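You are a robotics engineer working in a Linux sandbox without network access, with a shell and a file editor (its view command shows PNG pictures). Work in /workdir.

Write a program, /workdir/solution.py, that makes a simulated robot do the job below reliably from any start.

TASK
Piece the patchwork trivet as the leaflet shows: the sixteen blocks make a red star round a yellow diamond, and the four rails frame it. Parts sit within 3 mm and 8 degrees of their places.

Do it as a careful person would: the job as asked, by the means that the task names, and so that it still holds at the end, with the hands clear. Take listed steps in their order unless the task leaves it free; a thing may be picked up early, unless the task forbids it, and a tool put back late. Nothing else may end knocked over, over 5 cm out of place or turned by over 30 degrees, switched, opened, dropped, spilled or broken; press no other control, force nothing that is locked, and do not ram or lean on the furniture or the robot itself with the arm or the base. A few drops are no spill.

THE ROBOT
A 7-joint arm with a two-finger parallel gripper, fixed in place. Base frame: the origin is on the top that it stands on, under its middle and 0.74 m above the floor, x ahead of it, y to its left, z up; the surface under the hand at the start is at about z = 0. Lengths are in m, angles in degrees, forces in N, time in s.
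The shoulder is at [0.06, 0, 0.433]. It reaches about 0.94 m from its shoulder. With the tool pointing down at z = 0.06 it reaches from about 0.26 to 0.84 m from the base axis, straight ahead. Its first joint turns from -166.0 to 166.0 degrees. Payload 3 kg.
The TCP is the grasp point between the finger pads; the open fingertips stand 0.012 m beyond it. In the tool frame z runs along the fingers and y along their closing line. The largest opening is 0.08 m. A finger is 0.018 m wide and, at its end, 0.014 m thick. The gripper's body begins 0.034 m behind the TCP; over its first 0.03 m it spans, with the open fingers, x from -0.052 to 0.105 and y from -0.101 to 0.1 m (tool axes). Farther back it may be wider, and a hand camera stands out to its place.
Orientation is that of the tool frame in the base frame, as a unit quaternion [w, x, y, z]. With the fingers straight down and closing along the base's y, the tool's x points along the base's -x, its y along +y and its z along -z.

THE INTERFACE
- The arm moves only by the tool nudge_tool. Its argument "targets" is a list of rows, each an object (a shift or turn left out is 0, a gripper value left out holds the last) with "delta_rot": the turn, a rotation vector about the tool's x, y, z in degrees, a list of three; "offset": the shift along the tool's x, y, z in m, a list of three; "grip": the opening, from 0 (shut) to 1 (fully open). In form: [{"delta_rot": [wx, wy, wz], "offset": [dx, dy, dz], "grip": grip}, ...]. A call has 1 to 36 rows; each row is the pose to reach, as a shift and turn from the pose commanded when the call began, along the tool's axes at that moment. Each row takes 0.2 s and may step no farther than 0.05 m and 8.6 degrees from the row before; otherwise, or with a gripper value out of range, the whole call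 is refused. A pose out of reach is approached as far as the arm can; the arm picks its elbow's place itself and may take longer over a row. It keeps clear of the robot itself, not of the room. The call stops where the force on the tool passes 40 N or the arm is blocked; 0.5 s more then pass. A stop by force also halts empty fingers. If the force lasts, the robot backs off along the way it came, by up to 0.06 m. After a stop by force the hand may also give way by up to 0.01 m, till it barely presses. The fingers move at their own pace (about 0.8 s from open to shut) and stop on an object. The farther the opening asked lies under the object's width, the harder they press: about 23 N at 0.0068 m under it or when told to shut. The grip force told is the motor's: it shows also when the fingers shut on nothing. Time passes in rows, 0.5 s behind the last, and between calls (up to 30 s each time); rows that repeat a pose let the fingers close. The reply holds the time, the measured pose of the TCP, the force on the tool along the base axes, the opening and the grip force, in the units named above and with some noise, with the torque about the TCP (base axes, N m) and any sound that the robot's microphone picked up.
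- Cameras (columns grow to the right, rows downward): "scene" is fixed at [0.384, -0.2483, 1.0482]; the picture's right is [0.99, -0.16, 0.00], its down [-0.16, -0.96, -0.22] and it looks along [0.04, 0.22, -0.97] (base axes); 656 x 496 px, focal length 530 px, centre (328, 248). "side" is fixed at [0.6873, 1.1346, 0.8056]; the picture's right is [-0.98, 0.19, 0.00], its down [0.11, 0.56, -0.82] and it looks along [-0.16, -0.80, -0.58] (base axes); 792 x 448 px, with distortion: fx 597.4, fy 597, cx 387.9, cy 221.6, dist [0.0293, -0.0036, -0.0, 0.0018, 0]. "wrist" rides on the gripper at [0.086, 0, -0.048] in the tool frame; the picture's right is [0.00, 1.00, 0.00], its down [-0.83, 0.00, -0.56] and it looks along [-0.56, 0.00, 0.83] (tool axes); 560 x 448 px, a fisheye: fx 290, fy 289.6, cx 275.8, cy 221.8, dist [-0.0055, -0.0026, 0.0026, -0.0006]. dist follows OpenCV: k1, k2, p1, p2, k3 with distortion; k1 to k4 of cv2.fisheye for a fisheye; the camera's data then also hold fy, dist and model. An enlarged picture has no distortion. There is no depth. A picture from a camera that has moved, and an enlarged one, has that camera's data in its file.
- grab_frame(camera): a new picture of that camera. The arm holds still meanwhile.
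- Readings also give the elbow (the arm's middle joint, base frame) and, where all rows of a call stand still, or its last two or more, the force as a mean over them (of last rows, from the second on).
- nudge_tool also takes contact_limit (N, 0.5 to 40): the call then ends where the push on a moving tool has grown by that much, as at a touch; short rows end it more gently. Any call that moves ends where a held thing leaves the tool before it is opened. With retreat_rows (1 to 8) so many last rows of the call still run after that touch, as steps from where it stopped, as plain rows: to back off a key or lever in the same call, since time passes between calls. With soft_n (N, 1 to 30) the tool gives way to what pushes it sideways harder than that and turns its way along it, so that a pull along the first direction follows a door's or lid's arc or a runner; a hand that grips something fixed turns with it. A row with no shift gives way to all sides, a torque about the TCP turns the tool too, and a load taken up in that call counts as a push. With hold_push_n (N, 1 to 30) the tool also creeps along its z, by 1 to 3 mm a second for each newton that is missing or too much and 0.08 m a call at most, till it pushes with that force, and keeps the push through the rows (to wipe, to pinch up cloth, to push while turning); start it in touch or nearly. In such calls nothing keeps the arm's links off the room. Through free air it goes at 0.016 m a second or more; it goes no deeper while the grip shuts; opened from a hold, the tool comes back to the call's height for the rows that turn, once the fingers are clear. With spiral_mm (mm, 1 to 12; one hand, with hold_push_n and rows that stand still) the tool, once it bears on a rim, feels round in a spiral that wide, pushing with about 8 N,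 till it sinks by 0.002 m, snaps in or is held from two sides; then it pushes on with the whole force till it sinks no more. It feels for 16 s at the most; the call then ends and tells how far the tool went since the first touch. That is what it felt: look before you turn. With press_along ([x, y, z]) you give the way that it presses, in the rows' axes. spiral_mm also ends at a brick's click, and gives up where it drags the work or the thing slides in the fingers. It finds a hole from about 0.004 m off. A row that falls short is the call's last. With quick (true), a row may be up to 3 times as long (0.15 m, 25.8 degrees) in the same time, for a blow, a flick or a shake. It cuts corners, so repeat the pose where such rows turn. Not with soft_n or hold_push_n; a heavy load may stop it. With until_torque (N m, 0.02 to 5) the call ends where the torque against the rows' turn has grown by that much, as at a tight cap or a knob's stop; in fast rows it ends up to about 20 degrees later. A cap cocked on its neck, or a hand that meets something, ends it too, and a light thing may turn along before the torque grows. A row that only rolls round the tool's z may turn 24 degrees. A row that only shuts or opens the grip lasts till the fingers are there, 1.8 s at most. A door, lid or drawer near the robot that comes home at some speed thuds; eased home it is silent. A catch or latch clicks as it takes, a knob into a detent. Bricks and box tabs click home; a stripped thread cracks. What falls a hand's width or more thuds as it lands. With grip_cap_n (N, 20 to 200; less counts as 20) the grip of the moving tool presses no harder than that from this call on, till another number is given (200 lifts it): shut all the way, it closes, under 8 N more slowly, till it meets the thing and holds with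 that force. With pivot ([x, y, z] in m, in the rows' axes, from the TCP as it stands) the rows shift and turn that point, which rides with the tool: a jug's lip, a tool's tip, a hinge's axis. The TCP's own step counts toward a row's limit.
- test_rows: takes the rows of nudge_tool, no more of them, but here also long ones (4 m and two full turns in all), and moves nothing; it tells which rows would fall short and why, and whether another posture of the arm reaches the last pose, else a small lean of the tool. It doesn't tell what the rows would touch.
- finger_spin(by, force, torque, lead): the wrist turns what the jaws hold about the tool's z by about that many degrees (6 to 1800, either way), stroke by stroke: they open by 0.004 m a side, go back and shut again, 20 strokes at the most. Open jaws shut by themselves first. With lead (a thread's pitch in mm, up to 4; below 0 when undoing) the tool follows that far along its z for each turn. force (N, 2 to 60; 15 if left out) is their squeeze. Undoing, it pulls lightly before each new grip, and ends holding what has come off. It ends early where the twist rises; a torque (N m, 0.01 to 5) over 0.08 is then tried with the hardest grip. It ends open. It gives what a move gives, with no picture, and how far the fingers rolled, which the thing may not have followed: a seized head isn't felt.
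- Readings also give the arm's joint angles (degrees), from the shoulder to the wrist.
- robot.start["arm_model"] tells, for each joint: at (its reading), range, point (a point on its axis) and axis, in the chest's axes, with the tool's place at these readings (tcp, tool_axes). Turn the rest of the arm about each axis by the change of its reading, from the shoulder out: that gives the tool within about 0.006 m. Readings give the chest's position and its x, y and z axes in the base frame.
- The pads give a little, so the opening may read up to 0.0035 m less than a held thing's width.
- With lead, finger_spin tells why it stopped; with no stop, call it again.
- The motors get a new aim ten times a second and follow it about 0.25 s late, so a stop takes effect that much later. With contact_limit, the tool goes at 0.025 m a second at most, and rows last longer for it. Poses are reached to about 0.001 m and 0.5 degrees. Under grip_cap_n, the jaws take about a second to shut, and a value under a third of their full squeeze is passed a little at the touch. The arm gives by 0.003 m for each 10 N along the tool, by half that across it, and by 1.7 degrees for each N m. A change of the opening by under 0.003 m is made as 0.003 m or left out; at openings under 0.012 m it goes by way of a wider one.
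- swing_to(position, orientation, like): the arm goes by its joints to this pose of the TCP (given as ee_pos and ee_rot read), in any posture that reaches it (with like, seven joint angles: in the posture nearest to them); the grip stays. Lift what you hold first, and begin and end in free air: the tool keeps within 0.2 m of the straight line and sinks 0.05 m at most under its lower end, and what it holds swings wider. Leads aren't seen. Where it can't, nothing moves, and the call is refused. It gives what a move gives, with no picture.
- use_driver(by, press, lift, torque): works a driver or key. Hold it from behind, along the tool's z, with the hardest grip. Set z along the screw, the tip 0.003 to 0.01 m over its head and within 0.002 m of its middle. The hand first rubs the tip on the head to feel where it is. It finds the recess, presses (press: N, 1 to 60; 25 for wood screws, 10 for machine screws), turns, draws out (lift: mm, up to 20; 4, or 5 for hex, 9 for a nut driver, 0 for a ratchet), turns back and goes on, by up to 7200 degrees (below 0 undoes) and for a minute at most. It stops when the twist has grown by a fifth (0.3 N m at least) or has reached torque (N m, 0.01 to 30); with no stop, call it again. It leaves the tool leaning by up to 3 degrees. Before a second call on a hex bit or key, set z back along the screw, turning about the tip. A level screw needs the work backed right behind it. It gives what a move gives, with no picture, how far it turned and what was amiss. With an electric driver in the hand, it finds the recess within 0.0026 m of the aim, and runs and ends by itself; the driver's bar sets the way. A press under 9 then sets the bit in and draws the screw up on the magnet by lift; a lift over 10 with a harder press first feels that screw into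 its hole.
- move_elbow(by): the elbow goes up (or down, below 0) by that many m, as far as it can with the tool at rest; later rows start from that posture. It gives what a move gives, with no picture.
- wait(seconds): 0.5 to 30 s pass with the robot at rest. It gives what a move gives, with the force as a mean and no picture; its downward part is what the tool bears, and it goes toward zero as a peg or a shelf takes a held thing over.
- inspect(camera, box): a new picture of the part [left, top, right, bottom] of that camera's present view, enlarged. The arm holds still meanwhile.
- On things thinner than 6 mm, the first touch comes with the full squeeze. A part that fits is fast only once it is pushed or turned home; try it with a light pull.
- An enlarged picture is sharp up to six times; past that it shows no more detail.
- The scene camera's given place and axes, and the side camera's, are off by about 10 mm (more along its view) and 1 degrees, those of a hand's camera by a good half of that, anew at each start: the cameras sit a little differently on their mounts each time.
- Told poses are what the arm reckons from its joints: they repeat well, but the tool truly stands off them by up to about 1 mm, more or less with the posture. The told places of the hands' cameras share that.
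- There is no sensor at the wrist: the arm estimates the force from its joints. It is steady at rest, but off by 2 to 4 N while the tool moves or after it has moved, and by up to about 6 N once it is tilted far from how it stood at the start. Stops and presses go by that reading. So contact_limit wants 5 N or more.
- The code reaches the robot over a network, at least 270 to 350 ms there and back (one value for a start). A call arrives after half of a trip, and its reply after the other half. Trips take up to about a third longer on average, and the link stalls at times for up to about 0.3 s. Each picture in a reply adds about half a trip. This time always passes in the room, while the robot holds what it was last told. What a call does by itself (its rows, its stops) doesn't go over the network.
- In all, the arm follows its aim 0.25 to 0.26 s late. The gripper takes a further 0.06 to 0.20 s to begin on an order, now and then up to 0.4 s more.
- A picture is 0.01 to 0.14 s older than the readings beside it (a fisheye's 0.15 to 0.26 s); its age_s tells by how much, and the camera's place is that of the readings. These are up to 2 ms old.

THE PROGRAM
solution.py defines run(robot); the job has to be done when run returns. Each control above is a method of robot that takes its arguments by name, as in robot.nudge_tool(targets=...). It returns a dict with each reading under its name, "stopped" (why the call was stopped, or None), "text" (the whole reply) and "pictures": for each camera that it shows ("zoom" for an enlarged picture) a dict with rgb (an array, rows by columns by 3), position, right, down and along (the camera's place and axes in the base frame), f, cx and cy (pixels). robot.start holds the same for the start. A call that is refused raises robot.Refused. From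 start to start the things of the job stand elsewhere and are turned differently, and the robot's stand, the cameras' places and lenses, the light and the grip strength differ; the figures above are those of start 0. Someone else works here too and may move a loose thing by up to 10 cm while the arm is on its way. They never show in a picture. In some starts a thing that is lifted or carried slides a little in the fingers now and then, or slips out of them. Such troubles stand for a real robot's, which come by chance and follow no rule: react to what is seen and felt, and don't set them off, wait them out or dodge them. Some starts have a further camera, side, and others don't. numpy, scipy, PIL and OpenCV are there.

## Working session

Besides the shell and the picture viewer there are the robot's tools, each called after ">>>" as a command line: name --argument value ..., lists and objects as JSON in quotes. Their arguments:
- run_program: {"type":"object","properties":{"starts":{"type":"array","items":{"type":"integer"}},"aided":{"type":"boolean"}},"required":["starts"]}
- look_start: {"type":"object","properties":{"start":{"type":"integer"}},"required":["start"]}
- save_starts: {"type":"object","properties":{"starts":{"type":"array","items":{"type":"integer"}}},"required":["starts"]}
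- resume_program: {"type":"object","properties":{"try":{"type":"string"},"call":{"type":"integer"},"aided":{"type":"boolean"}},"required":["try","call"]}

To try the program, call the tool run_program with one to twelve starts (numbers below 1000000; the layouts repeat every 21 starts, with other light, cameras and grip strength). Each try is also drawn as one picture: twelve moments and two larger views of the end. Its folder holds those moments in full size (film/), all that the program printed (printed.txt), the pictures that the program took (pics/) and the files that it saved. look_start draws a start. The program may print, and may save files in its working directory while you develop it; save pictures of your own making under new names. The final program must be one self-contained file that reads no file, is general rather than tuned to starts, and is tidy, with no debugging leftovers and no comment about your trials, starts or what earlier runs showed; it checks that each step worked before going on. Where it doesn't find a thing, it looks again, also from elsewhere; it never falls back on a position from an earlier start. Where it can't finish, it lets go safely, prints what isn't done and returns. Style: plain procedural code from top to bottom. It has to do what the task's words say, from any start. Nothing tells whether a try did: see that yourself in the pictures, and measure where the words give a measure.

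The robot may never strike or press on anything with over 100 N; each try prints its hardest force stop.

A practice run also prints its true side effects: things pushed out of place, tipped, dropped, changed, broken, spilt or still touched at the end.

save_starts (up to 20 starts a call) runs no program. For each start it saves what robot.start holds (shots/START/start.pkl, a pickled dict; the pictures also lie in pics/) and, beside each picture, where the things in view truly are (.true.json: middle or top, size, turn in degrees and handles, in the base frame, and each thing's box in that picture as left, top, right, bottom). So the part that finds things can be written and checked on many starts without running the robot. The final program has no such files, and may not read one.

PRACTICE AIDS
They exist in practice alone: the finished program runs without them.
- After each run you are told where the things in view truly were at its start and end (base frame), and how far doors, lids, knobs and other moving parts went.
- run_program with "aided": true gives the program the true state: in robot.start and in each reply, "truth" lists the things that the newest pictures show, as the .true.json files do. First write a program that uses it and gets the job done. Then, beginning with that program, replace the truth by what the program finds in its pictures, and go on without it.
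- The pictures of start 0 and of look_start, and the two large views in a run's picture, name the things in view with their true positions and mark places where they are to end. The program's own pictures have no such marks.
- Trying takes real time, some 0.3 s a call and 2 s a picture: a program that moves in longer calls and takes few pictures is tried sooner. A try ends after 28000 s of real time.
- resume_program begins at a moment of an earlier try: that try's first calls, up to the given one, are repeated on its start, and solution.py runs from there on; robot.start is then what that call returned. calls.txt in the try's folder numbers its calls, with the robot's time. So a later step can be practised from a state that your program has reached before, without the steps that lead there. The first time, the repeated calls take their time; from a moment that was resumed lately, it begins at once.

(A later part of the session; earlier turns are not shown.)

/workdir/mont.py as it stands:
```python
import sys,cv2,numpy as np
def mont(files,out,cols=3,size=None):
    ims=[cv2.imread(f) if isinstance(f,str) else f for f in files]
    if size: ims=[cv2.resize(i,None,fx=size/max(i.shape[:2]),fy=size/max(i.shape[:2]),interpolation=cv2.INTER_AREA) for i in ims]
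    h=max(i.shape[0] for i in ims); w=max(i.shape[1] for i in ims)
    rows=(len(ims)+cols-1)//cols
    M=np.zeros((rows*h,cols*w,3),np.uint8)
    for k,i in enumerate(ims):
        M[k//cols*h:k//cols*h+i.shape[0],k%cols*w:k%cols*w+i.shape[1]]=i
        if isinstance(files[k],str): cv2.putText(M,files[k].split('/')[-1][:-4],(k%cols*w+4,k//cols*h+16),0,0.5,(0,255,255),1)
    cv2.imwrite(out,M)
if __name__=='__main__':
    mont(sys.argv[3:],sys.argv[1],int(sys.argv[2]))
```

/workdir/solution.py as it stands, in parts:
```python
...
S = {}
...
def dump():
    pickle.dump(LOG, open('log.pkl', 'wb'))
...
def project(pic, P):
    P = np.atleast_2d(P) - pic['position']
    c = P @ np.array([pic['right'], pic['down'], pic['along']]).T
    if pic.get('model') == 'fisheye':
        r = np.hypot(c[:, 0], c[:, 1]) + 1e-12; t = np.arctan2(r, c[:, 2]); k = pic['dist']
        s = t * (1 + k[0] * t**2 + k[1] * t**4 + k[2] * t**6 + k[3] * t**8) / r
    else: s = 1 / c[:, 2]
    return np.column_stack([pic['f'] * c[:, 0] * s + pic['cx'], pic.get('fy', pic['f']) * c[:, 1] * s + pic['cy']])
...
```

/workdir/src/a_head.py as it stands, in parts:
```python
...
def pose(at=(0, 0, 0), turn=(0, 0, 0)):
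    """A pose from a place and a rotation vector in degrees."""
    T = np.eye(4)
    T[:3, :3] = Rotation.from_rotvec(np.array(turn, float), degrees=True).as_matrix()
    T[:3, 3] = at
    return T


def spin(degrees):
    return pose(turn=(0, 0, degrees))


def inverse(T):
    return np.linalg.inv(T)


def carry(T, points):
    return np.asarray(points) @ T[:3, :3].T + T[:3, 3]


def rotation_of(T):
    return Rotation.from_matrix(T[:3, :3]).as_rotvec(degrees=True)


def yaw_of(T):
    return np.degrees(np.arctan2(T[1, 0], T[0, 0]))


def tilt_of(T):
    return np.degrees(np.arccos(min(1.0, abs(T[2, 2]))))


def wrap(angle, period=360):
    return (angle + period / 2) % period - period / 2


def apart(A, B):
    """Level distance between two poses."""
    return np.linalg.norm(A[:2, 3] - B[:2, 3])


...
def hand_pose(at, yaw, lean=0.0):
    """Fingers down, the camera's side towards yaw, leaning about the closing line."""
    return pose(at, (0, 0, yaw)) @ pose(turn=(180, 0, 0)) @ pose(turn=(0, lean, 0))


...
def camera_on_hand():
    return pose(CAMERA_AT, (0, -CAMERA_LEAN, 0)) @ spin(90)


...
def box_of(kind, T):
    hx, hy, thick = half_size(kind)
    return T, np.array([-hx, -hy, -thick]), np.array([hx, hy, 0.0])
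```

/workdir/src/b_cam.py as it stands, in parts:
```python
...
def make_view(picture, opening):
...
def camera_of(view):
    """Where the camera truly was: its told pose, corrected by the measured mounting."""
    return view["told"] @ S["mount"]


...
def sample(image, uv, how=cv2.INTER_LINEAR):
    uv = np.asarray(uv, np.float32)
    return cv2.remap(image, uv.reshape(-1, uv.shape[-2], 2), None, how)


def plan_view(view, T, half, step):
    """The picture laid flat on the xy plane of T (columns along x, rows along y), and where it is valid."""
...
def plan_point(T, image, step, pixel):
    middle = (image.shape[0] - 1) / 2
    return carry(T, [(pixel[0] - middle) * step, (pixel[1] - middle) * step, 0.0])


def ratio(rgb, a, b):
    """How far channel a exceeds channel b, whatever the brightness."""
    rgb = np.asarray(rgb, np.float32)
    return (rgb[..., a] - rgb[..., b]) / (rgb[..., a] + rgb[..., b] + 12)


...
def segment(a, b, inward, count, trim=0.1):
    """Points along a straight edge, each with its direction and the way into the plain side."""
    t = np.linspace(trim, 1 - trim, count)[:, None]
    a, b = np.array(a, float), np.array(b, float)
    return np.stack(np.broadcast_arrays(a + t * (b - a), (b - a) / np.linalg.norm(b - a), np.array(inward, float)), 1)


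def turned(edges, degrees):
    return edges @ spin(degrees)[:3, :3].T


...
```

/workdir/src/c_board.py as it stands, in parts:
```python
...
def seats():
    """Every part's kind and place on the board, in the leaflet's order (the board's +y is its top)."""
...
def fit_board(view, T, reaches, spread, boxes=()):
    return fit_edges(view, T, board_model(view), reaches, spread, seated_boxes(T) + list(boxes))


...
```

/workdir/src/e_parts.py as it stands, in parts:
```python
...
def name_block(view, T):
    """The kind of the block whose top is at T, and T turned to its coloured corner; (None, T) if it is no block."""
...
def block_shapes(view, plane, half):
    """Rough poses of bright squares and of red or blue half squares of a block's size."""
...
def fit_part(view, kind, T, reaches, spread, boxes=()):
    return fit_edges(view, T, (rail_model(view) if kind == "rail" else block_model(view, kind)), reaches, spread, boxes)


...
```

View /workdir/tmp/a.png

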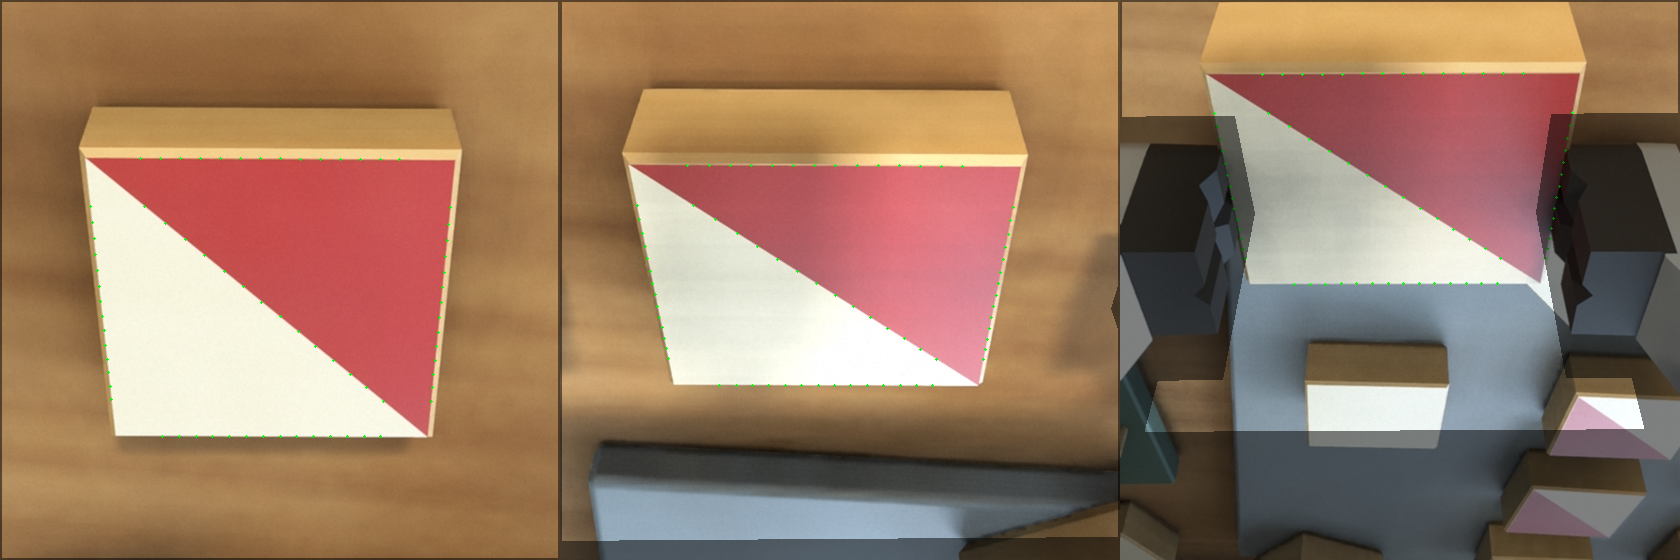

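```bash
cd /workdir; cat > dev/t8.py <<'E'
import pickle,time,sys,json,glob
sys.path.insert(0,'/workdir')
src=''.join(open(f'/workdir/src/{n}.py').read() for n in ['a_head','b_cam','c_board','d_map','e_parts']); exec(src)
np.set_printoptions(precision=2,suppress=True,linewidth=200)
def tool(r):
    q=r['ee_rot']; T=pose(r['ee_pos']); T[:3,:3]=Rotation.from_quat([*q[1:],q[0]]).as_matrix(); return T
for st in range(0,21,4):
    s=pickle.load(open(f'shots/{st}/start.pkl','rb'))
    v=make_view(s['pictures']['wrist'],.08); X=inverse(tool(s))@v['told']
    print(st,X[:3,3]*1000,rotation_of(inverse(camera_on_hand())@X),s['ee_rot'],s['ee_pos'])
for run in ('006_start0','007_start7'):
  L=pickle.load(open(f'runs/{run}/log.pkl','rb'))
  for l in L[:4]+L[-5:]:
    if l['cam']!='wrist': continue
    v=make_view(l['pic'],.08); X=inverse(tool(l['r']))@v['told']
    print(l['tag'],l['box'] is None,X[:3,3]*1000,rotation_of(inverse(camera_on_hand())@X),l['r']['ee_rot'])
print({k:v for k,v in L[-1]['pic'].items() if k!='rgb'})
E
python dev/t8.py
```

```text
0 [ 85.   -1.2 -47.9] [0.07 0.11 0.01] [0.0, 0.0, 1.0, -0.001] [0.477, 0.2493, 0.3376]
4 [ 86.1   1.5 -48.2] [-0.01 -0.02 -0.01] [0.0, 0.0, 1.0, 0.0] [0.4993, -0.2538, 0.2524]
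8 [ 88.7   -1.58 -46.2 ] [ 0.1   0.03 -0.03] [0.0, 0.001, 1.0, 0.0] [0.5187, -0.1852, 0.2715]
12 [ 83.9   0.7 -48.3] [-0.02 -0.02  0.  ] [0.0, 0.0, 1.0, 0.0] [0.485, -0.0215, 0.3126]
16 [ 84.    0.1 -48.3] [-0.08  0.06  0.04] [0.0, 0.0, 1.0, 0.0] [0.3694, -0.2481, 0.3097]
20 [ 84.4   -0.93 -47.9 ] [-0.06  0.01  0.1 ] [0.0, -0.001, 1.0, 0.0] [-0.0335, 0.3894, 0.2998]
 False [ 84.63  -0.37 -48.36] [ 0.11 -0.04  0.07] [0.001, 0.321, 0.947, 0.0]
 False [ 84.76  -0.34 -48.1 ] [-0.01  0.06  0.02] [0.0, 0.322, 0.947, 0.0]
 False [ 84.49  -0.55 -47.96] [ 0.1   0.03 -0.01] [0.001, 0.322, 0.947, 0.0]
 False [ 84.41  -0.48 -47.96] [ 0.1   0.03 -0.01] [0.001, 0.322, 0.947, 0.0]
 False [ 86.68  -1.14 -47.97] [-0.02  0.03  0.02] [-0.002, -0.44, 0.898, 0.001]
block False [ 84.54  -0.49 -47.96] [0.11 0.04 0.01] [0.0, 0.331, 0.944, -0.001]
block2 False [ 84.35  -0.08 -48.36] [0.1  0.05 0.02] [0.0, 0.331, 0.944, -0.001]
held False [ 84.44  -0.18 -47.84] [ 0.05 -0.    0.02] [0.0, 0.331, 0.944, 0.001]
sweep True [ 86.61   1.21 -47.6 ] [-0.07 -0.07 -0.05] [0.071, 0.92, -0.326, 0.205]
sweep True [ 87.17   0.94 -47.68] [-0.03 -0.03 -0.1 ] [0.091, 0.89, -0.402, 0.195]
sweep True [ 87.19   1.56 -47.51] [-0.04 -0.08 -0.04] [0.104, 0.851, -0.48, 0.188]
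sweep True [ 87.14   0.55 -47.53] [ 0.02 -0.1  -0.03] [0.123, 0.805, -0.552, 0.178]
cal False [ 83.96  -0.44 -48.37] [ 0.13  0.16 -0.04] [0.0, 0.701, 0.713, 0.002]
calw True [ 87.13   0.17 -48.08] [-0.07 -0.07  0.09] [-0.001, -0.651, 0.759, 0.001]
cal False [ 87.03   0.18 -48.08] [-0.07 -0.09  0.1 ] [-0.001, -0.651, 0.759, 0.001]
calw True [ 86.26   1.47 -48.14] [ 0.02 -0.08 -0.06] [0.002, 0.986, -0.167, 0.0]
cal False [ 86.26   1.47 -48.14] [ 0.02 -0.09 -0.05] [0.002, 0.986, -0.167, 0.0]
{'position': array([ 0.54, -0.1 ,  0.21]), 'right': array([-0.33, -0.94,  0.  ]), 'down': array([-0.78,  0.27,  0.56]), 'along': array([-0.53,  0.18, -0.83]), 'f': 490.4, 'cx': 279.3, 'cy': 323.4, 'age_s': 0.238}
```

```bash
cd /workdir; cat > dev/t8.py <<'E'
import pickle,time,sys,json,glob
sys.path.insert(0,'/workdir')
src=''.join(open(f'/workdir/src/{n}.py').read() for n in ['a_head','b_cam','c_board','d_map','e_parts']); exec(src)
np.set_printoptions(precision=2,suppress=True,linewidth=200)
def tool(r):
    q=r['ee_rot']; T=pose(r['ee_pos']); T[:3,:3]=Rotation.from_quat([*q[1:],q[0]]).as_matrix(); return T
for run in ('005_start0','006_start0','007_start7','007_start4','007_start20','007_start14'):
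  L=pickle.load(open(f'runs/{run}/log.pkl','rb'))
  D=np.array([(make_view(l['pic'],.08)['hand'][:3,3]-l['p'])*1000 for l in L if l['cam']=='wrist'])
  s=pickle.load(open(f'shots/{run.split("start")[1]}/start.pkl','rb'))
  print(run,D.mean(0),D.std(0),'start',(make_view(s['pictures']['wrist'],.08)['hand'][:3,3]-s['ee_pos'])*1000, 'model tcp',(np.array(s['arm_model']['tcp'])+s['chest position']-s['ee_pos'])*1000, s['chest position'])
print(D)
E
python dev/t8.py
```

```text
005_start0 [ 0.86 -0.99 -0.05] [0.22 0.21 0.19] start [ 0.94 -1.04 -0.2 ] model tcp [-0.3  0.2  0.1] [-0.0002, 0.0002, 0.4331]
006_start0 [ 0.82 -1.16 -0.06] [0.22 0.1  0.16] start [ 0.94 -1.04 -0.2 ] model tcp [-0.3  0.2  0.1] [-0.0002, 0.0002, 0.4331]
007_start7 [-0.1  -1.42  0.14] [0.21 0.26 0.13] start [ 0.09 -1.64  0.27] model tcp [-0.1  0.   0.4] [-0.0001, -0.0001, 0.4332]
007_start4 [-0.18  1.46  0.09] [0.24 0.17 0.2 ] start [-0.09  1.47  0.22] model tcp [0.3 0.3 0.2] [0.0002, 0.0, 0.4331]
007_start20 [ 1.44 -0.62  0.1 ] [0.24 0.27 0.21] start [ 1.65 -0.99 -0.01] model tcp [ 0.2 -0.2 -0.1] [-0.0, -0.0001, 0.4329]
007_start14 [1.32 1.05 0.2 ] [0.18 0.25 0.1 ] start [ 1.27  0.96 -0.05] model tcp [ 0.   0.2 -0.1] [0.0001, 0.0001, 0.4331]
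[[ 1.37  0.88  0.25]
 [ 1.66  0.77  0.26]
 [ 1.2   0.86  0.29]
 [ 1.03  1.13 -0.05]
 [ 1.16  1.65  0.2 ]
 [ 1.29  0.79  0.22]
 [ 1.46  1.4   0.28]
 [ 1.21  1.02  0.27]
 [ 1.16  0.94  0.25]
 [ 1.25  1.07  0.04]
 [ 1.3   1.05  0.33]
 [ 1.61  1.32  0.13]
 [ 1.49  1.24  0.08]
 [ 1.26  0.93  0.13]
 [ 1.52  1.34  0.16]
 [ 1.51  1.36  0.15]
 [ 1.44  0.7   0.12]
 [ 1.37  0.71  0.11]
 [ 1.38  1.04  0.31]
 [ 1.41  1.14  0.32]
 [ 1.02  0.86  0.33]
 [ 1.02  0.78  0.33]]
```

```bash
cd /workdir; cat > dev/x.py <<'E'


# experiment helpers
import pickle
np.set_printoptions(precision=2, suppress=True, linewidth=170)
LOG = []
OUT = open('out.txt', 'w')
def say(*a): print(*a, file=OUT, flush=True)
def note(r):
    q = r['ee_rot']; T = pose(np.array(r['ee_pos']) + S['shift'])
    T[:3, :3] = Rotation.from_quat([*q[1:], q[0]]).as_matrix()
    S.update(hand=T, opening=r['grip_width'], r=r)
    return r
def go(T, grip=None, step=0.04, hold=1, **kw):
    D = inverse(S['hand']) @ T; d, w = D[:3, 3], rotation_of(D)
    n = int(max(1, np.ceil(np.linalg.norm(d) / step), np.ceil(np.linalg.norm(w) / 8)))
    rows = [{'offset': list(d * k / n), 'delta_rot': list(w * k / n)} for k in range(1, n + 1)]
    rows += [dict(rows[-1]) for _ in range(hold)]
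    if grip is not None: rows[0]['grip'] = grip / .08
    return note(S['robot'].nudge_tool(targets=rows, **kw))
def rel(d, n=1, hold=2, **kw):
    d = S['hand'][:3, :3].T @ np.array(d)
    rows = [{'offset': list(d * k / n)} for k in range(1, n + 1)]
    return note(S['robot'].nudge_tool(targets=rows + [rows[-1]] * hold, **kw))
def grip(w): return note(S['robot'].nudge_tool(targets=[{'grip': w / 0.08}]))
def rep(tag=''):
    r = S['r']
    say(tag, r['clock'], r['stopped'], S['hand'][:3, 3] * 1000, round(yaw_of(S['hand']), 1), 'F', r.get('mean force', r['ft_force']), 'M', r['moment'], 'w', r['grip_width'], r['grasp_force'], r.get('sound', ''))
def look(P=None, half=0.04, tag=''):
    if P is None: pic = S['robot'].grab_frame(camera='wrist')['pictures']['wrist']
    else:
        v = dict(S['lens'], told=S['hand'] @ camera_on_hand())
        u = project(v, np.array(P)); h = max(47, 290 * half / np.linalg.norm(camera_of(v)[:3, 3] - P))
        box = [int(max(0, u[0] - h)), int(max(0, u[1] - h)), int(min(560, u[0] + h)), int(min(448, u[1] + h))]
        pic = S['robot'].inspect(camera='wrist', box=box)['pictures']['zoom']
    LOG.append(dict(pic=pic, tag=tag, r={k: v for k, v in S['r'].items() if k != 'pictures'}))
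    pickle.dump(LOG, open('log.pkl', 'wb'))
    return make_view(pic, S['opening'])
def begin(robot, mount=((1.4e-3, 4.65e-3, -2.51e-3), (.18, -.3, .46)), shift=(.00085, -.0011, 0)):
    S.update(robot=robot, shift=np.array(shift), mount=pose(*mount), level=0.010, seats=seats(), calibrated=True)
    note(robot.start)
    S['lens'] = make_view(pickle.load(open('/workdir/shots/0/start.pkl', 'rb'))['pictures']['wrist'], .08) if 0 else {
        'focal': np.array([290, 289.6]), 'centre': np.array([275.8, 221.8]), 'dist': [-0.0055, -0.0026, 0.0026, -0.0006]}
def up(T, dz): return pose((0, 0, dz)) @ T
def aim_at(P, yaw, dist, lean=0):
    H = hand_pose((0, 0, 0), yaw, lean)
    return pose(np.array(P) - carry(H @ camera_on_hand(), (0, 0, dist))) @ H
E
cat > dev/e5.py <<'E'
def fetch(P, yaw, depth=0.004):
    go(hand_pose((*P[:2], P[2] + .07), yaw), grip=.06)
    v = look(P, .05, 'block')
    sh = block_shapes(v, pose(P), .04); k, T = name_block(v, sh[0])
    T, share, doubt = fit_part(v, k, T, (0.004, 0.002, 0.001), (0.01, 0.01, 0.01, 10, 10, 10))
    say(k, T[:3, 3] * 1000, yaw_of(T), tilt_of(T), share)
    G = hand_pose(T[:3, 3] + (0, 0, TIP - depth), yaw + wrap(yaw_of(T) - yaw, 90))
    go(up(G, .02)); go(G, step=.01); rep('at grasp')
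    grip(0); rep('gripped')
    X = inverse(S['hand']) @ T
    go(up(S['hand'], .05)); rep('lifted')
    v = look((S['hand'] @ X)[:3, 3], .035, 'held')
    T, share, doubt = fit_part(v, k, v['hand'] @ X, (0.003, 0.002, 0.001), (0.003, 0.003, 0.003, 5, 5, 5))
    X = inverse(v['hand']) @ T
    say('in hand', X[:3, 3] * 1000, yaw_of(X), tilt_of(X), share)
    return k, X
def put(k, X, i, B, off=(0, 0), lowest=0.003):
    goal = B @ pose((*off, 0)) @ S['seats'][i]['at']
    opts = [goal @ spin(a) @ inverse(X) for a in (0, 90, 180, 270)]
    H = min(opts, key=lambda H: abs(wrap(yaw_of(H) - 180)))
    go(up(H, .06)); go(up(H, .025)); rep('over')
    v = look(B[:3, 3], .1, 'board')
    B2, share, doubt = fit_board(v, B, (0.003, 0.0015), (.003, .003, .001, .3, .3, 2), [box_of(k, v['hand'] @ X)])
    say('board', B2[:3, 3] * 1000, yaw_of(B2), share, doubt[:3] * 1000)
    go(up(H, .015)); go(up(H, .015)); rep('15 over, want %s' % (up(H, .015)[:3, 3] * 1000))
    for z in np.arange(.013, lowest - 1e-4, -.001):
        rel((0, 0, -.002 if z == .013 else -.001)); rep('z %.3f' % z)
        if abs(S['r']['mean force'][2]) > 15: break
    look(goal[:3, 3], .05, 'set')
    grip(.052); rep('open')
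    rel((0, 0, .03))
    v = look(goal[:3, 3], .05, 'left')
    T, share, doubt = fit_part(v, k, up(H @ X, .002), (0.004, 0.002, 0.001), (0.003, 0.003, 0.004, 5, 5, 5))
    D = inverse(B @ S['seats'][i]['at']) @ T
    say('seat error', D[:3, 3] * 1000, wrap(yaw_of(D), 90), tilt_of(D), share)
    S['seats'][i]['filled'] = True
    return goal
def run(robot):
    begin(robot)
    B = pose((.4204, .0423, .010), (0, 0, 52.38))
    k, X = fetch((.430, .2996, .014), 141)
    g = put(k, X, 5, B)
    grip(0)
    go(hand_pose(g[:3, 3] + (0, 0, .022), yaw_of(S['hand'])))
    for n in range(14):
        rel((0, 0, -.001)); rep('press')
        if abs(S['r']['mean force'][2]) > 25: break
    rel((0, 0, .03)); look(g[:3, 3], .05, 'pressed')
    k, X = fetch((.566, .181, .022), 180)
    g = put(k, X, 6, B, off=(-.0012, .0))
    for d in [(.0003, 0, 0)] * 4 + [(-.0003, 0, 0)] * 4:
        rel(d); rep('small')
    go(hand_pose((.35, -.1, .2), 200))
    P = (.26, -.22, .026)
    go(aim_at(P, 232.4, .25)); look(P, .15, 'rails')
    go(aim_at(P, 142.4, .2)); look(P, .13, 'rails')
    go(aim_at(P, 142.4, .17, 30)); look(P, .13, 'rails')
E
cat > build.sh <<'E'
#!/bin/bash
cd /workdir; cat src/[a-e]_*.py dev/x.py dev/$1.py > solution.py
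E
chmod +x build.sh; ./build.sh e5
```

```text
(no output)
```

>>> run_program --starts '[0]'

```text
start 0: the program ran to its end; ended at 125 s after 87 calls; force stops 0; side effects: none; picture: runs/009_start0/film.png
truly, at the start (base frame, m): trivet backboard middle [0.421, 0.043, 0.013], turned 52.0 degrees; cream quilt block middle [0.741, 0.249, 0.015], turned 134.0 degrees; red and cream quilt block middle [0.431, 0.301, 0.007], turned -129.0 degrees; red and cream quilt block middle [0.688, 0.302, 0.015], turned 135.0 degrees; cream quilt block middle [0.567, 0.182, 0.015], turned -132.0 degrees; red and cream quilt block middle [0.734, 0.136, 0.015], turned -44.0 degrees; blue and yellow quilt block middle [0.283, -0.102, 0.015], turned -42.0 degrees; blue and yellow quilt block middle [0.794, 0.196, 0.015], turned 133.0 degrees; red and cream quilt block middle [0.628, 0.242, 0.015], turned 46.0 degrees; red and cream quilt block middle [0.681, 0.189, 0.015], turned 42.0 degrees; blue and yellow quilt block middle [0.336, -0.155, 0.015], turned 45.0 degrees; blue and yellow quilt block middle [0.23, -0.049, 0.015], turned -43.0 degrees; red and cream quilt block middle [0.684, 0.048, 0.015], turned -76.0 degrees; cream quilt block middle [0.437, -0.196, 0.013], turned -41.0 degrees; red and cream quilt block middle [0.612, -0.018, 0.007], turned -19.0 degrees; red and cream quilt block middle [0.487, 0.389, 0.007], turned 9.0 degrees
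truly, at the end (base frame, m): trivet backboard middle [0.421, 0.043, 0.013], turned 52.0 degrees; cream quilt block middle [0.741, 0.249, 0.015], turned 134.0 degrees; red and cream quilt block middle [0.34, 0.261, 0.007], turned -133.0 degrees; red and cream quilt block middle [0.688, 0.302, 0.015], turned 135.0 degrees; cream quilt block middle [0.417, 0.074, 0.018], turned -127.0 degrees; red and cream quilt block middle [0.734, 0.136, 0.015], turned -44.0 degrees; blue and yellow quilt block middle [0.283, -0.102, 0.015], turned -42.0 degrees; blue and yellow quilt block middle [0.794, 0.196, 0.015], turned 133.0 degrees; red and cream quilt block middle [0.628, 0.242, 0.015], turned 46.0 degrees; red and cream quilt block middle [0.681, 0.189, 0.015], turned 42.0 degrees; blue and yellow quilt block middle [0.336, -0.155, 0.015], turned 45.0 degrees; blue and yellow quilt block middle [0.23, -0.049, 0.015], turned -43.0 degrees; red and cream quilt block middle [0.684, 0.048, 0.015], turned -76.0 degrees; cream quilt block middle [0.437, -0.196, 0.013], turned -41.0 degrees; red and cream quilt block middle [0.612, -0.018, 0.007], turned -19.0 degrees; red and cream quilt block middle [0.487, 0.389, 0.007], turned 9.0 degrees
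```

```bash
cd /workdir; cat runs/009_start0/out.txt; python - <<'E'
import pickle,sys
from mont import mont
L=pickle.load(open('runs/009_start0/log.pkl','rb'))
print([l['tag'] for l in L])
E
ls runs/009_start0/pics
```

```text
red [429.86 299.85  14.13] 50.44832875136702 0.22343338444392638 1.0
at grasp 6.0 None [430.15 299.6   21.6 ] 140.5 F [-0.6, -0.4, 0.8] M [0.02, -0.03, 0.07] w 0.0598 0.0 
gripped 7.7 None [430.25 299.9   21.7 ] 140.5 F [-0.39, 0.07, 0.62] M [-0.12, -0.09, 0.09] w 0.0 18.1 
lifted 9.1 None [429.85 299.7   71.7 ] 140.5 F [-0.7, -0.7, -0.6] M [0.09, -0.09, -0.04] w 0.0 18.2 
in hand [ 0.95 -0.52  8.07] 93.13192038045717 1.7958964517998537 0.23529411764705882
over 13.4 None [389.95  37.8   57.3 ] 145.5 F [0.9, -0.9, 1.6] M [0.12, 0.14, 0.1] w 0.0 18.3 
board [420.29  42.92  11.4 ] 51.93000246640068 0.9004524886877828 [0.06 0.04 0.07]
15 over, want [389.44  37.89  47.03] 16.5 None [389.95  37.9   47.6 ] 145.4 F [0.0, -1.5, 0.7] M [0.24, 0.04, -0.02] w 0.0 17.8 
z 0.013 17.9 None [389.65  37.8   45.6 ] 145.6 F [0.11, -0.15, 0.13] M [0.08, -0.03, 0.03] w 0.0 18.5 
z 0.012 19.4 None [389.75  38.    44.5 ] 145.6 F [0.27, -0.59, 0.63] M [0.09, -0.07, 0.09] w 0.0 18.6 
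z 0.011 20.8 None [389.65  38.    43.4 ] 145.6 F [-0.06, -1.08, 0.48] M [0.11, -0.05, 0.1] w 0.0 18.1 
z 0.010 22.3 None [389.75  37.9   42.7 ] 145.6 F [0.47, -1.6, 0.25] M [0.13, 0.09, 0.13] w 0.0 18.4 
z 0.009 23.7 None [389.65  37.8   41.5 ] 145.6 F [0.31, -0.96, 0.6] M [0.0, -0.04, 0.12] w 0.0 18.0 
z 0.008 25.2 None [389.65  37.8   40.3 ] 145.6 F [0.84, -1.19, 0.21] M [0.0, 0.02, 0.08] w 0.0 18.8 
z 0.007 26.7 None [388.85  38.1   39.5 ] 145.6 F [1.18, -0.73, 1.3] M [-0.03, 0.23, 0.04] w 0.0 18.5 
z 0.006 28.1 None [388.75  38.1   38.3 ] 145.6 F [0.94, -0.91, 1.73] M [0.06, 0.1, 0.02] w 0.0 17.3 
z 0.005 29.6 None [389.05  38.2   37.5 ] 145.6 F [0.73, -0.95, 1.82] M [0.03, 0.08, 0.08] w 0.0 18.1 
z 0.004 31.1 None [388.95  38.2   36.4 ] 145.6 F [-0.1, -0.81, 1.31] M [0.04, -0.02, 0.04] w 0.0 17.8 
z 0.003 32.5 None [388.55  38.2   35.2 ] 145.6 F [-0.6, -1.22, 1.61] M [-0.03, -0.12, 0.14] w 0.0 17.7 
open 34.7 None [388.55  38.2   35.2 ] 145.6 F [-0.58, -1.23, 1.64] M [-0.01, -0.11, 0.14] w 0.052 0.1 
seat error [-0.  0.  2.] -2.842170943040401e-14 0.0 0.0
press 41.1 None [388.25  38.4   44.9 ] 145.6 F [0.49, -1.41, 1.17] M [0.08, 0.02, 0.07] w 0.0 18.3 
press 42.6 None [388.45  38.4   43.9 ] 145.6 F [0.02, -1.7, 1.05] M [0.13, -0.11, 0.0] w 0.0 18.0 
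press 44.0 None [388.05  38.4   42.9 ] 145.6 F [0.55, -1.34, 0.89] M [0.11, -0.01, -0.02] w 0.0 18.4 
press 45.5 None [388.35  38.3   41.9 ] 145.6 F [0.77, -0.79, 0.54] M [0.14, -0.13, -0.02] w 0.0 17.9 
press 46.9 None [388.35  38.4   40.9 ] 145.6 F [0.99, -1.1, -0.13] M [0.1, -0.18, 0.0] w 0.0 18.3 
press 48.4 None [388.45  38.3   40.  ] 145.6 F [0.51, -1.58, 0.21] M [0.18, -0.11, -0.02] w 0.0 18.2 
press 49.9 None [388.25  38.4   38.9 ] 145.6 F [0.7, -1.13, 0.48] M [0.02, -0.03, -0.01] w 0.0 17.7 
press 51.3 None [388.15  38.4   37.8 ] 145.6 F [0.68, -1.09, 0.27] M [0.05, -0.01, -0.04] w 0.0 18.1 
press 52.8 None [388.25  38.4   36.8 ] 145.6 F [0.8, -1.02, 0.63] M [0.11, -0.01, -0.13] w 0.0 18.2 
press 54.2 None [388.35  38.2   35.7 ] 145.6 F [0.28, -1.41, 1.21] M [0.14, -0.04, -0.11] w 0.0 17.9 
press 55.7 None [388.15  38.4   34.7 ] 145.6 F [0.03, -1.15, 0.5] M [0.07, -0.09, 0.01] w 0.0 17.9 
press 57.1 None [388.25  38.3   33.8 ] 145.6 F [0.48, -0.46, 0.71] M [0.06, -0.03, 0.03] w 0.0 18.3 
press 58.6 None [388.45  38.5   32.8 ] 145.6 F [0.46, -1.05, 0.39] M [0.12, 0.02, 0.03] w 0.0 18.3 
press 60.1 None [388.35  38.4   31.7 ] 145.6 F [0.3, -1.06, 0.41] M [0.07, -0.01, 0.01] w 0.0 18.4 
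cream [566.57 181.3   22.55] 47.6157411749417 0.19881653792912693 1.0
at grasp 68.6 None [567.45 181.7   30.8 ] 137.7 F [0.8, -0.2, 0.7] M [0.03, 0.07, 0.03] w 0.0598 0.1 
gripped 70.6 None [566.65 181.9   30.8 ] 137.7 F [0.32, -1.36, 0.77] M [0.16, -0.1, 0.0] w 0.0439 22.9 
lifted 72.1 None [566.85 181.1   80.4 ] 137.7 F [0.5, -0.9, 0.9] M [0.05, 0.01, 0.02] w 0.0439 23.0 
in hand [-0.1  -0.46  8.51] 90.37876091027927 0.2237504733850724 1.0
over 75.9 None [416.15  73.4   57.4 ] 142.6 F [-0.1, -0.9, -0.3] M [0.15, -0.1, 0.03] w 0.0439 23.0 
board [420.03  42.84  11.08] 51.92762740025836 0.896969696969697 [0.07 0.05 0.07]
15 over, want [415.68  74.06  47.51] 79.0 None [415.85  73.7   47.3 ] 143.2 F [-0.1, 0.1, 0.7] M [-0.04, 0.0, -0.02] w 0.0439 22.5 
z 0.013 80.5 None [415.85  73.7   45.4 ] 143.1 F [-0.15, -0.48, 0.68] M [0.03, 0.0, 0.03] w 0.0439 23.0 
z 0.012 82.0 None [415.95  73.7   44.4 ] 143.1 F [-0.52, -0.65, 0.74] M [0.05, -0.06, 0.03] w 0.0439 23.1 
z 0.011 83.4 None [415.75  73.8   43.1 ] 143.1 F [0.07, -0.74, 0.65] M [0.03, -0.04, 0.02] w 0.0439 22.6 
z 0.010 84.9 None [416.05  73.9   42.  ] 143.1 F [-0.48, -0.76, 0.23] M [0.14, -0.1, 0.08] w 0.0439 22.9 
z 0.009 86.3 None [415.95  73.8   41.1 ] 143.1 F [-0.28, -1.63, 0.87] M [0.19, -0.08, 0.05] w 0.0439 23.2 
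z 0.008 87.8 None [415.85  73.5   40.1 ] 143.1 F [1.15, -1.28, 1.08] M [0.09, 0.16, 0.0] w 0.0439 22.6 
z 0.007 89.3 None [415.95  73.6   39.1 ] 143.1 F [0.76, -1.25, 0.95] M [0.15, 0.01, 0.07] w 0.0439 22.4 
z 0.006 90.7 None [415.85  73.9   38.3 ] 143.1 F [0.71, -1.02, 1.84] M [0.19, 0.02, 0.04] w 0.0439 22.9 
z 0.005 92.2 None [415.75  74.    38.2 ] 143.2 F [0.21, -1.0, 4.35] M [0.19, 0.02, 0.05] w 0.0439 23.0 
z 0.004 93.7 None [415.75  74.2   38.  ] 143.2 F [-0.55, -1.01, 7.19] M [0.21, 0.04, 0.04] w 0.0439 22.9 
z 0.003 95.1 None [415.85  74.2   34.7 ] 143.1 F [0.59, -1.19, 0.46] M [0.18, -0.14, -0.03] w 0.0439 23.3 
open 96.9 None [415.85  74.2   34.7 ] 143.1 F [0.43, -1.59, 0.51] M [0.16, -0.1, -0.02] w 0.052 0.0 
seat error [-0.27  0.73  2.63] 0.39037133410659663 0.9282506477026133 0.8928571428571429
small 100.4 None [415.85  74.1   65.1 ] 143.1 F [0.19, -1.08, -0.16] M [0.16, 0.07, 0.0] w 0.052 0.1 
small 101.8 None [415.85  74.1   65.1 ] 143.1 F [0.2, -1.05, -0.14] M [0.17, 0.06, 0.01] w 0.052 0.0 
small 103.3 None [416.95  73.9   65.2 ] 143.1 F [0.49, -0.69, -0.09] M [0.08, 0.17, 0.03] w 0.052 0.2 
small 104.8 None [416.95  74.    65.2 ] 143.1 F [0.49, -0.68, -0.1] M [0.08, 0.14, 0.04] w 0.052 0.1 
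small 106.2 None [416.95  74.    65.2 ] 143.1 F [0.46, -0.66, -0.12] M [0.09, 0.14, 0.04] w 0.052 0.0 
small 107.7 None [416.95  74.    65.2 ] 143.1 F [0.47, -0.67, -0.13] M [0.06, 0.16, 0.03] w 0.052 0.0 
small 109.1 None [415.95  74.2   65.1 ] 143.1 F [0.89, -0.9, -0.31] M [0.03, 0.21, -0.02] w 0.052 0.1 
small 110.6 None [415.85  74.2   65.1 ] 143.1 F [0.9, -0.89, -0.33] M [0.03, 0.22, -0.02] w 0.052 0.0 
['block', 'held', 'board', 'set', 'left', 'pressed', 'block', 'held', 'board', 'set', 'left', 'rails', 'rails', 'rails']
000_scene.json
000_scene.png
000_side.json
000_side.png
000_wrist.json
000_wrist.png
002_zoom.json
002_zoom.png
008_zoom.json
008_zoom.png
012_zoom.json
012_zoom.png
029_zoom.json
029_zoom.png
033_zoom.json
033_zoom.png
055_zoom.json
055_zoom.png
058_zoom.json
058_zoom.png
064_zoom.json
064_zoom.png
068_zoom.json
068_zoom.png
085_zoom.json
085_zoom.png
088_zoom.json
088_zoom.png
102_zoom.json
102_zoom.png
105_zoom.json
105_zoom.png
107_zoom.json
107_zoom.png
```

```bash
cd /workdir; P=runs/009_start0/pics; python mont.py tmp/a.png 3 $P/008_zoom.png $P/085_zoom.png $P/088_zoom.png $P/102_zoom.png $P/105_zoom.png $P/107_zoom.png
```

```text
(no output)
```

View /workdir/tmp/a.png

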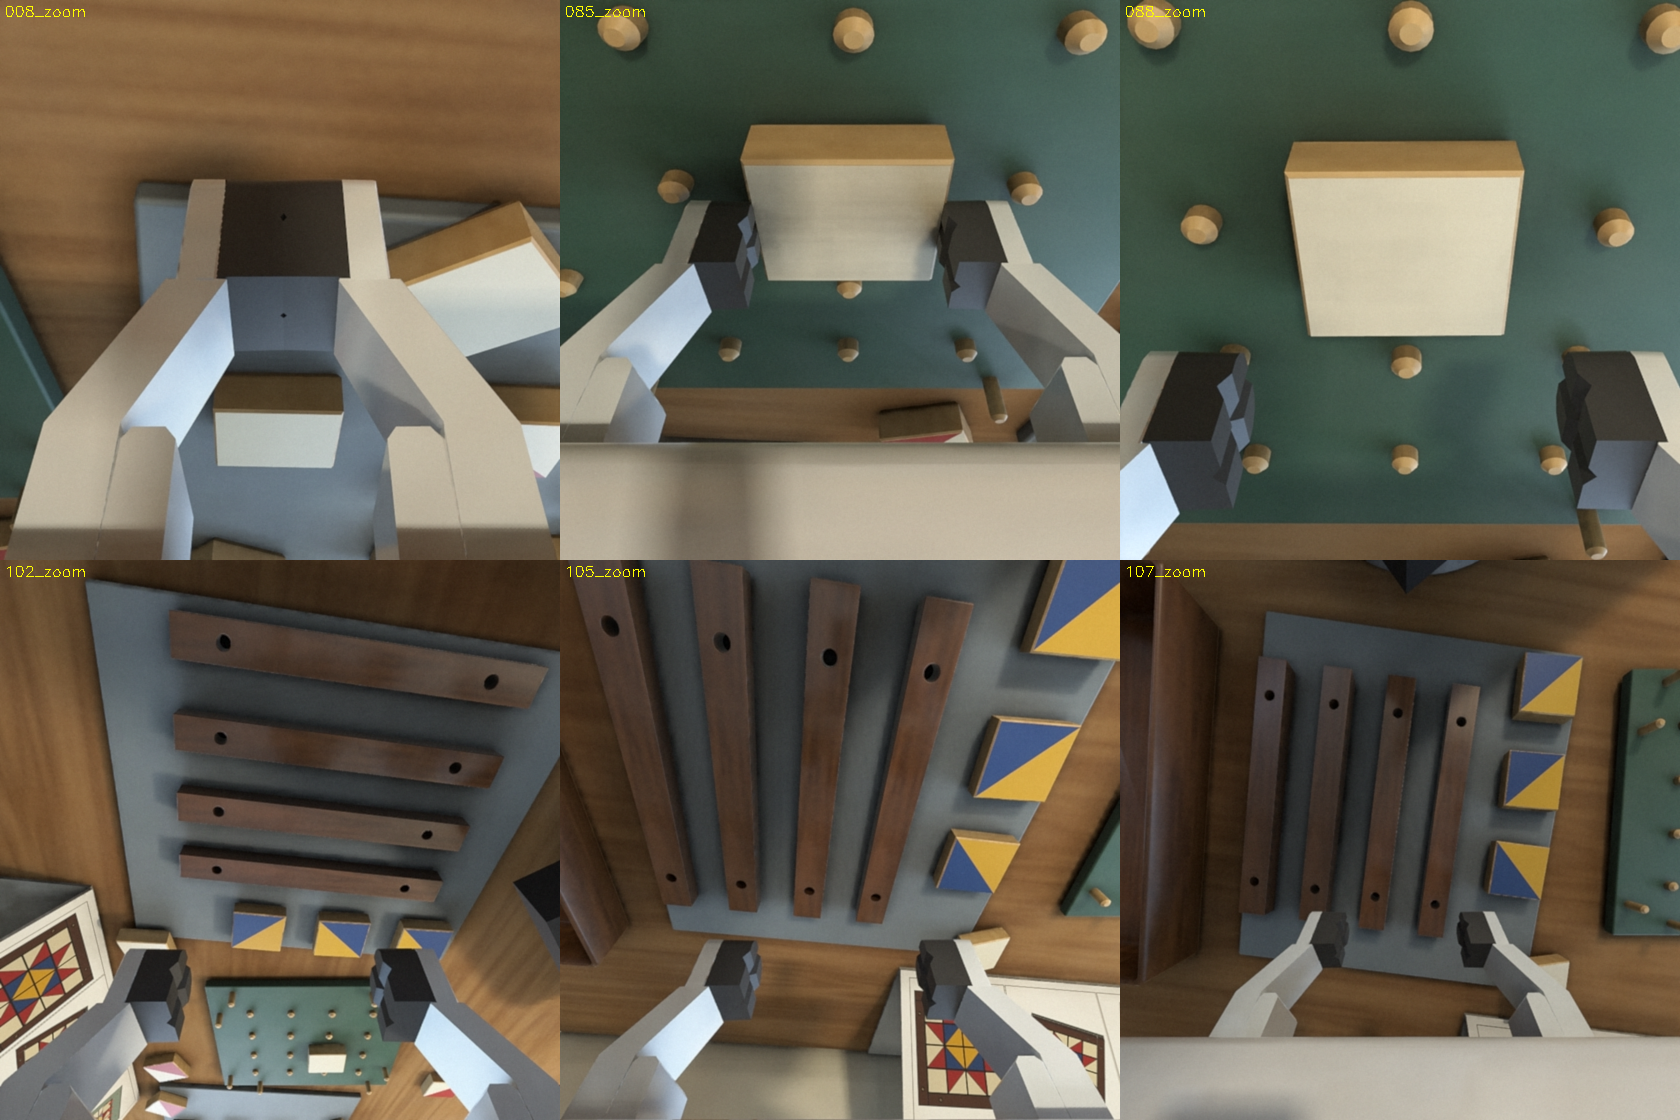

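```bash
cd /workdir; python - <<'E'
import json
t=json.load(open('shots/0/pics/000_scene.true.json'))
print([x for x in t['things'] if 'board' in x['name']], t['things'][2])
E
cat >> src/e_parts.py <<'E'
def rail_model(view):
    rgb = cv2.GaussianBlur(view["rgb"], (0, 0), 0.6)
    hue, light = np.dstack([ratio(rgb, 0, 2), ratio(rgb, 0, 1)]), np.log(rgb[..., 0] + np.float32(12))
    angles = np.linspace(0, 2 * np.pi, 16, endpoint=False)
    out = np.column_stack([np.cos(angles), np.sin(angles), 0 * angles])
    holes = np.concatenate([np.stack([out * HOLE_RADIUS + (x, 0, 0), np.cross(out, (0, 0, 1)), out], 1) for x in (-HOLE_X, HOLE_X)])

    def model(T):
        eye, outline = carry(inverse(T), camera_of(view)[:3, 3]), []
        for side in range(0, 360, 90):
            length, width = RAIL_HALF[::-1] if side % 180 else RAIL_HALF
            z = -RAIL_THICK if turned(eye, -side)[1] > width else 0
            outline.append(turned(segment((-length, width, z), (length, width, z), (0, -1, 0), 6 if side % 180 else 40, 0.03 + 0.2 * (side % 180 > 0)), side))
        return [(np.concatenate(outline), hue, 0.01), (holes, light, 0.04)]
    return model


def rail_shapes(view, plane, half):
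    """Rough poses of brown bars with two dark holes the right way apart."""
    step = 0.001
    rgb, valid = plan_view(view, plane, half, step)
    light = cv2.GaussianBlur(np.log(rgb[..., 0] + np.float32(12)), (0, 0), 1.3)
    depth = cv2.morphologyEx(light, cv2.MORPH_BLACKHAT, np.ones((13, 13), np.uint8))
    for kernel in (np.ones((1, 17), np.uint8), np.ones((17, 1), np.uint8), np.eye(13, dtype=np.uint8), np.eye(13, dtype=np.uint8)[::-1]):
        depth = np.minimum(depth, cv2.morphologyEx(light, cv2.MORPH_BLACKHAT, kernel))
    brown = cv2.blur(ratio(rgb, 0, 1), (3, 3))
    spots = (depth > 0.2) & (depth == cv2.dilate(depth, np.ones((15, 15)))) & valid & (cv2.blur(brown, (17, 17)) > 0.03)
    spots, shapes = np.argwhere(spots)[:, ::-1].astype(float), []
    for i, a in enumerate(spots):
        for b in spots[:i][abs(np.linalg.norm(spots[:i] - a, axis=1) * step / (2 * HOLE_X) - 1) < 0.13]:
            line = (a + (b - a) * np.r_[-0.12:-0.06:3j, 0.08:0.92:30j, 1.06:1.12:3j][:, None])[None]
            if sample(brown, line).min() > 0.03 and np.ptp(sample(light, line)) < 0.8:
                shapes.append(pose(plan_point(plane, rgb, step, (a + b) / 2), (0, 0, np.degrees(np.arctan2(*(b - a)[::-1])) + yaw_of(plane))))
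    return shapes
E
cat > dev/t9.py <<'E'
import pickle,time,sys,json,glob
sys.path.insert(0,'/workdir')
from mont import mont
src=''.join(open(f'/workdir/src/{n}.py').read() for n in ['a_head','b_cam','c_board','d_map','e_parts']); exec(src)
np.set_printoptions(precision=2,suppress=True,linewidth=200)
L=pickle.load(open('runs/009_start0/log.pkl','rb'))
S.update(mount=pose((1.4e-3, 4.65e-3, -2.51e-3), (.18, -.3, .46)),level=0.010,seats=seats(),calibrated=True)
ims=[]
for l in L[-3:]:
    v=make_view(l['pic'],l['r']['grip_width'])
    im=v['rgb'].copy()
    for T in rail_shapes(v,pose((.26,-.2,.026)),.2):
        T0=T
        T,share,doubt=fit_part(v,'rail',T,(0.004,0.002,0.0015),(0.01,0.01,0.01,2,2,10))
        print(T0[:3,3]*1000,T[:3,3]*1000,round(yaw_of(T),2),round(tilt_of(T),2),round(share,2),doubt*[1000,1000,1000,1,1,1])
        for e,_,_ in rail_model(v)(T):
            for u in project(v,carry(T,e[:,0])): im[np.clip(int(round(u[1])),0,559),np.clip(int(round(u[0])),0,559)]=(0,255,0)
    print()
    ims.append(im)
cv2.imwrite('tmp/a.png',cv2.resize(np.hstack([ims[0][80:400,140:560],ims[1][:320,100:450]]),None,fx=2,fy=2,interpolation=cv2.INTER_CUBIC)[...,::-1])
E
python dev/t9.py
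```

```text
[{'name': 'trivet backboard', 'centre': [0.421, 0.043, 0.013], 'size': [0.23, 0.23, 0.026], 'yaw': 52.0, 'tilt': 0, 'foot_top_z': [0.0, 0.026], 'box': [247, 146, 401, 296]}] {'name': 'red and cream quilt block', 'centre': [0.431, 0.301, 0.007], 'size': [0.045, 0.045, 0.014], 'yaw': -129.0, 'tilt': 0, 'foot_top_z': [0.0, 0.014], 'box': [294, 88, 323, 117]}
[ 154.5 -284.    26. ] [ 155.38 -283.37   20.66] -45.31 2.09 0.91 [0.23 0.07 0.28 0.26 0.35 0.04]
[ 190. -249.   26.] [ 191.01 -246.65   21.24] -45.85 2.9 0.63 [0.28 0.18 0.43 0.85 0.47 0.16]
[ 226.  -213.5   26. ] [ 228.55 -211.1    20.21] -44.97 2.15 0.56 [0.42 0.3  0.47 1.37 0.64 0.39]
[ 261.5 -178.    26. ] [ 262.11 -174.78   22.38] -46.42 0.93 0.56 [0.37 0.61 0.7  1.51 0.63 0.53]

[ 154.5 -280.    26. ] [ 153.07 -284.35   20.44] -45.03 0.4 0.56 [0.12 0.62 1.05 1.08 0.62 0.41]
[ 190.  -244.5   26. ] [ 189.33 -247.91   20.  ] -45.06 1.63 0.73 [0.15 0.29 0.67 0.65 0.37 0.13]
[ 225.5 -209.5   26. ] [ 225.46 -210.76   25.16] -45.64 1.47 0.83 [0.14 0.05 0.48 1.64 0.26 0.05]
[ 260.5 -175.    26. ] [ 262.73 -175.48   20.85] -45.64 0.52 0.58 [0.14 0.17 0.43 0.98 0.33 0.11]

[ 156.5 -281.5   26. ] [ 153.04 -283.08   22.73] -44.96 0.87 0.59 [0.39 0.23 0.25 0.86 0.43 0.33]
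[ 192. -246.   26.] [ 190.09 -248.37   21.04] -46.05 2.58 0.86 [0.37 0.2  0.4  0.59 0.5  0.2 ]
[ 227.5 -211.    26. ] [ 226.88 -212.54   21.86] -45.63 1.07 0.87 [0.4  0.09 0.24 0.44 0.43 0.08]
[ 262.5 -176.    26. ] [ 264.89 -177.13   21.75] -44.95 4.57 0.88 [0.35 0.1  0.24 0.41 0.4  0.09]
```

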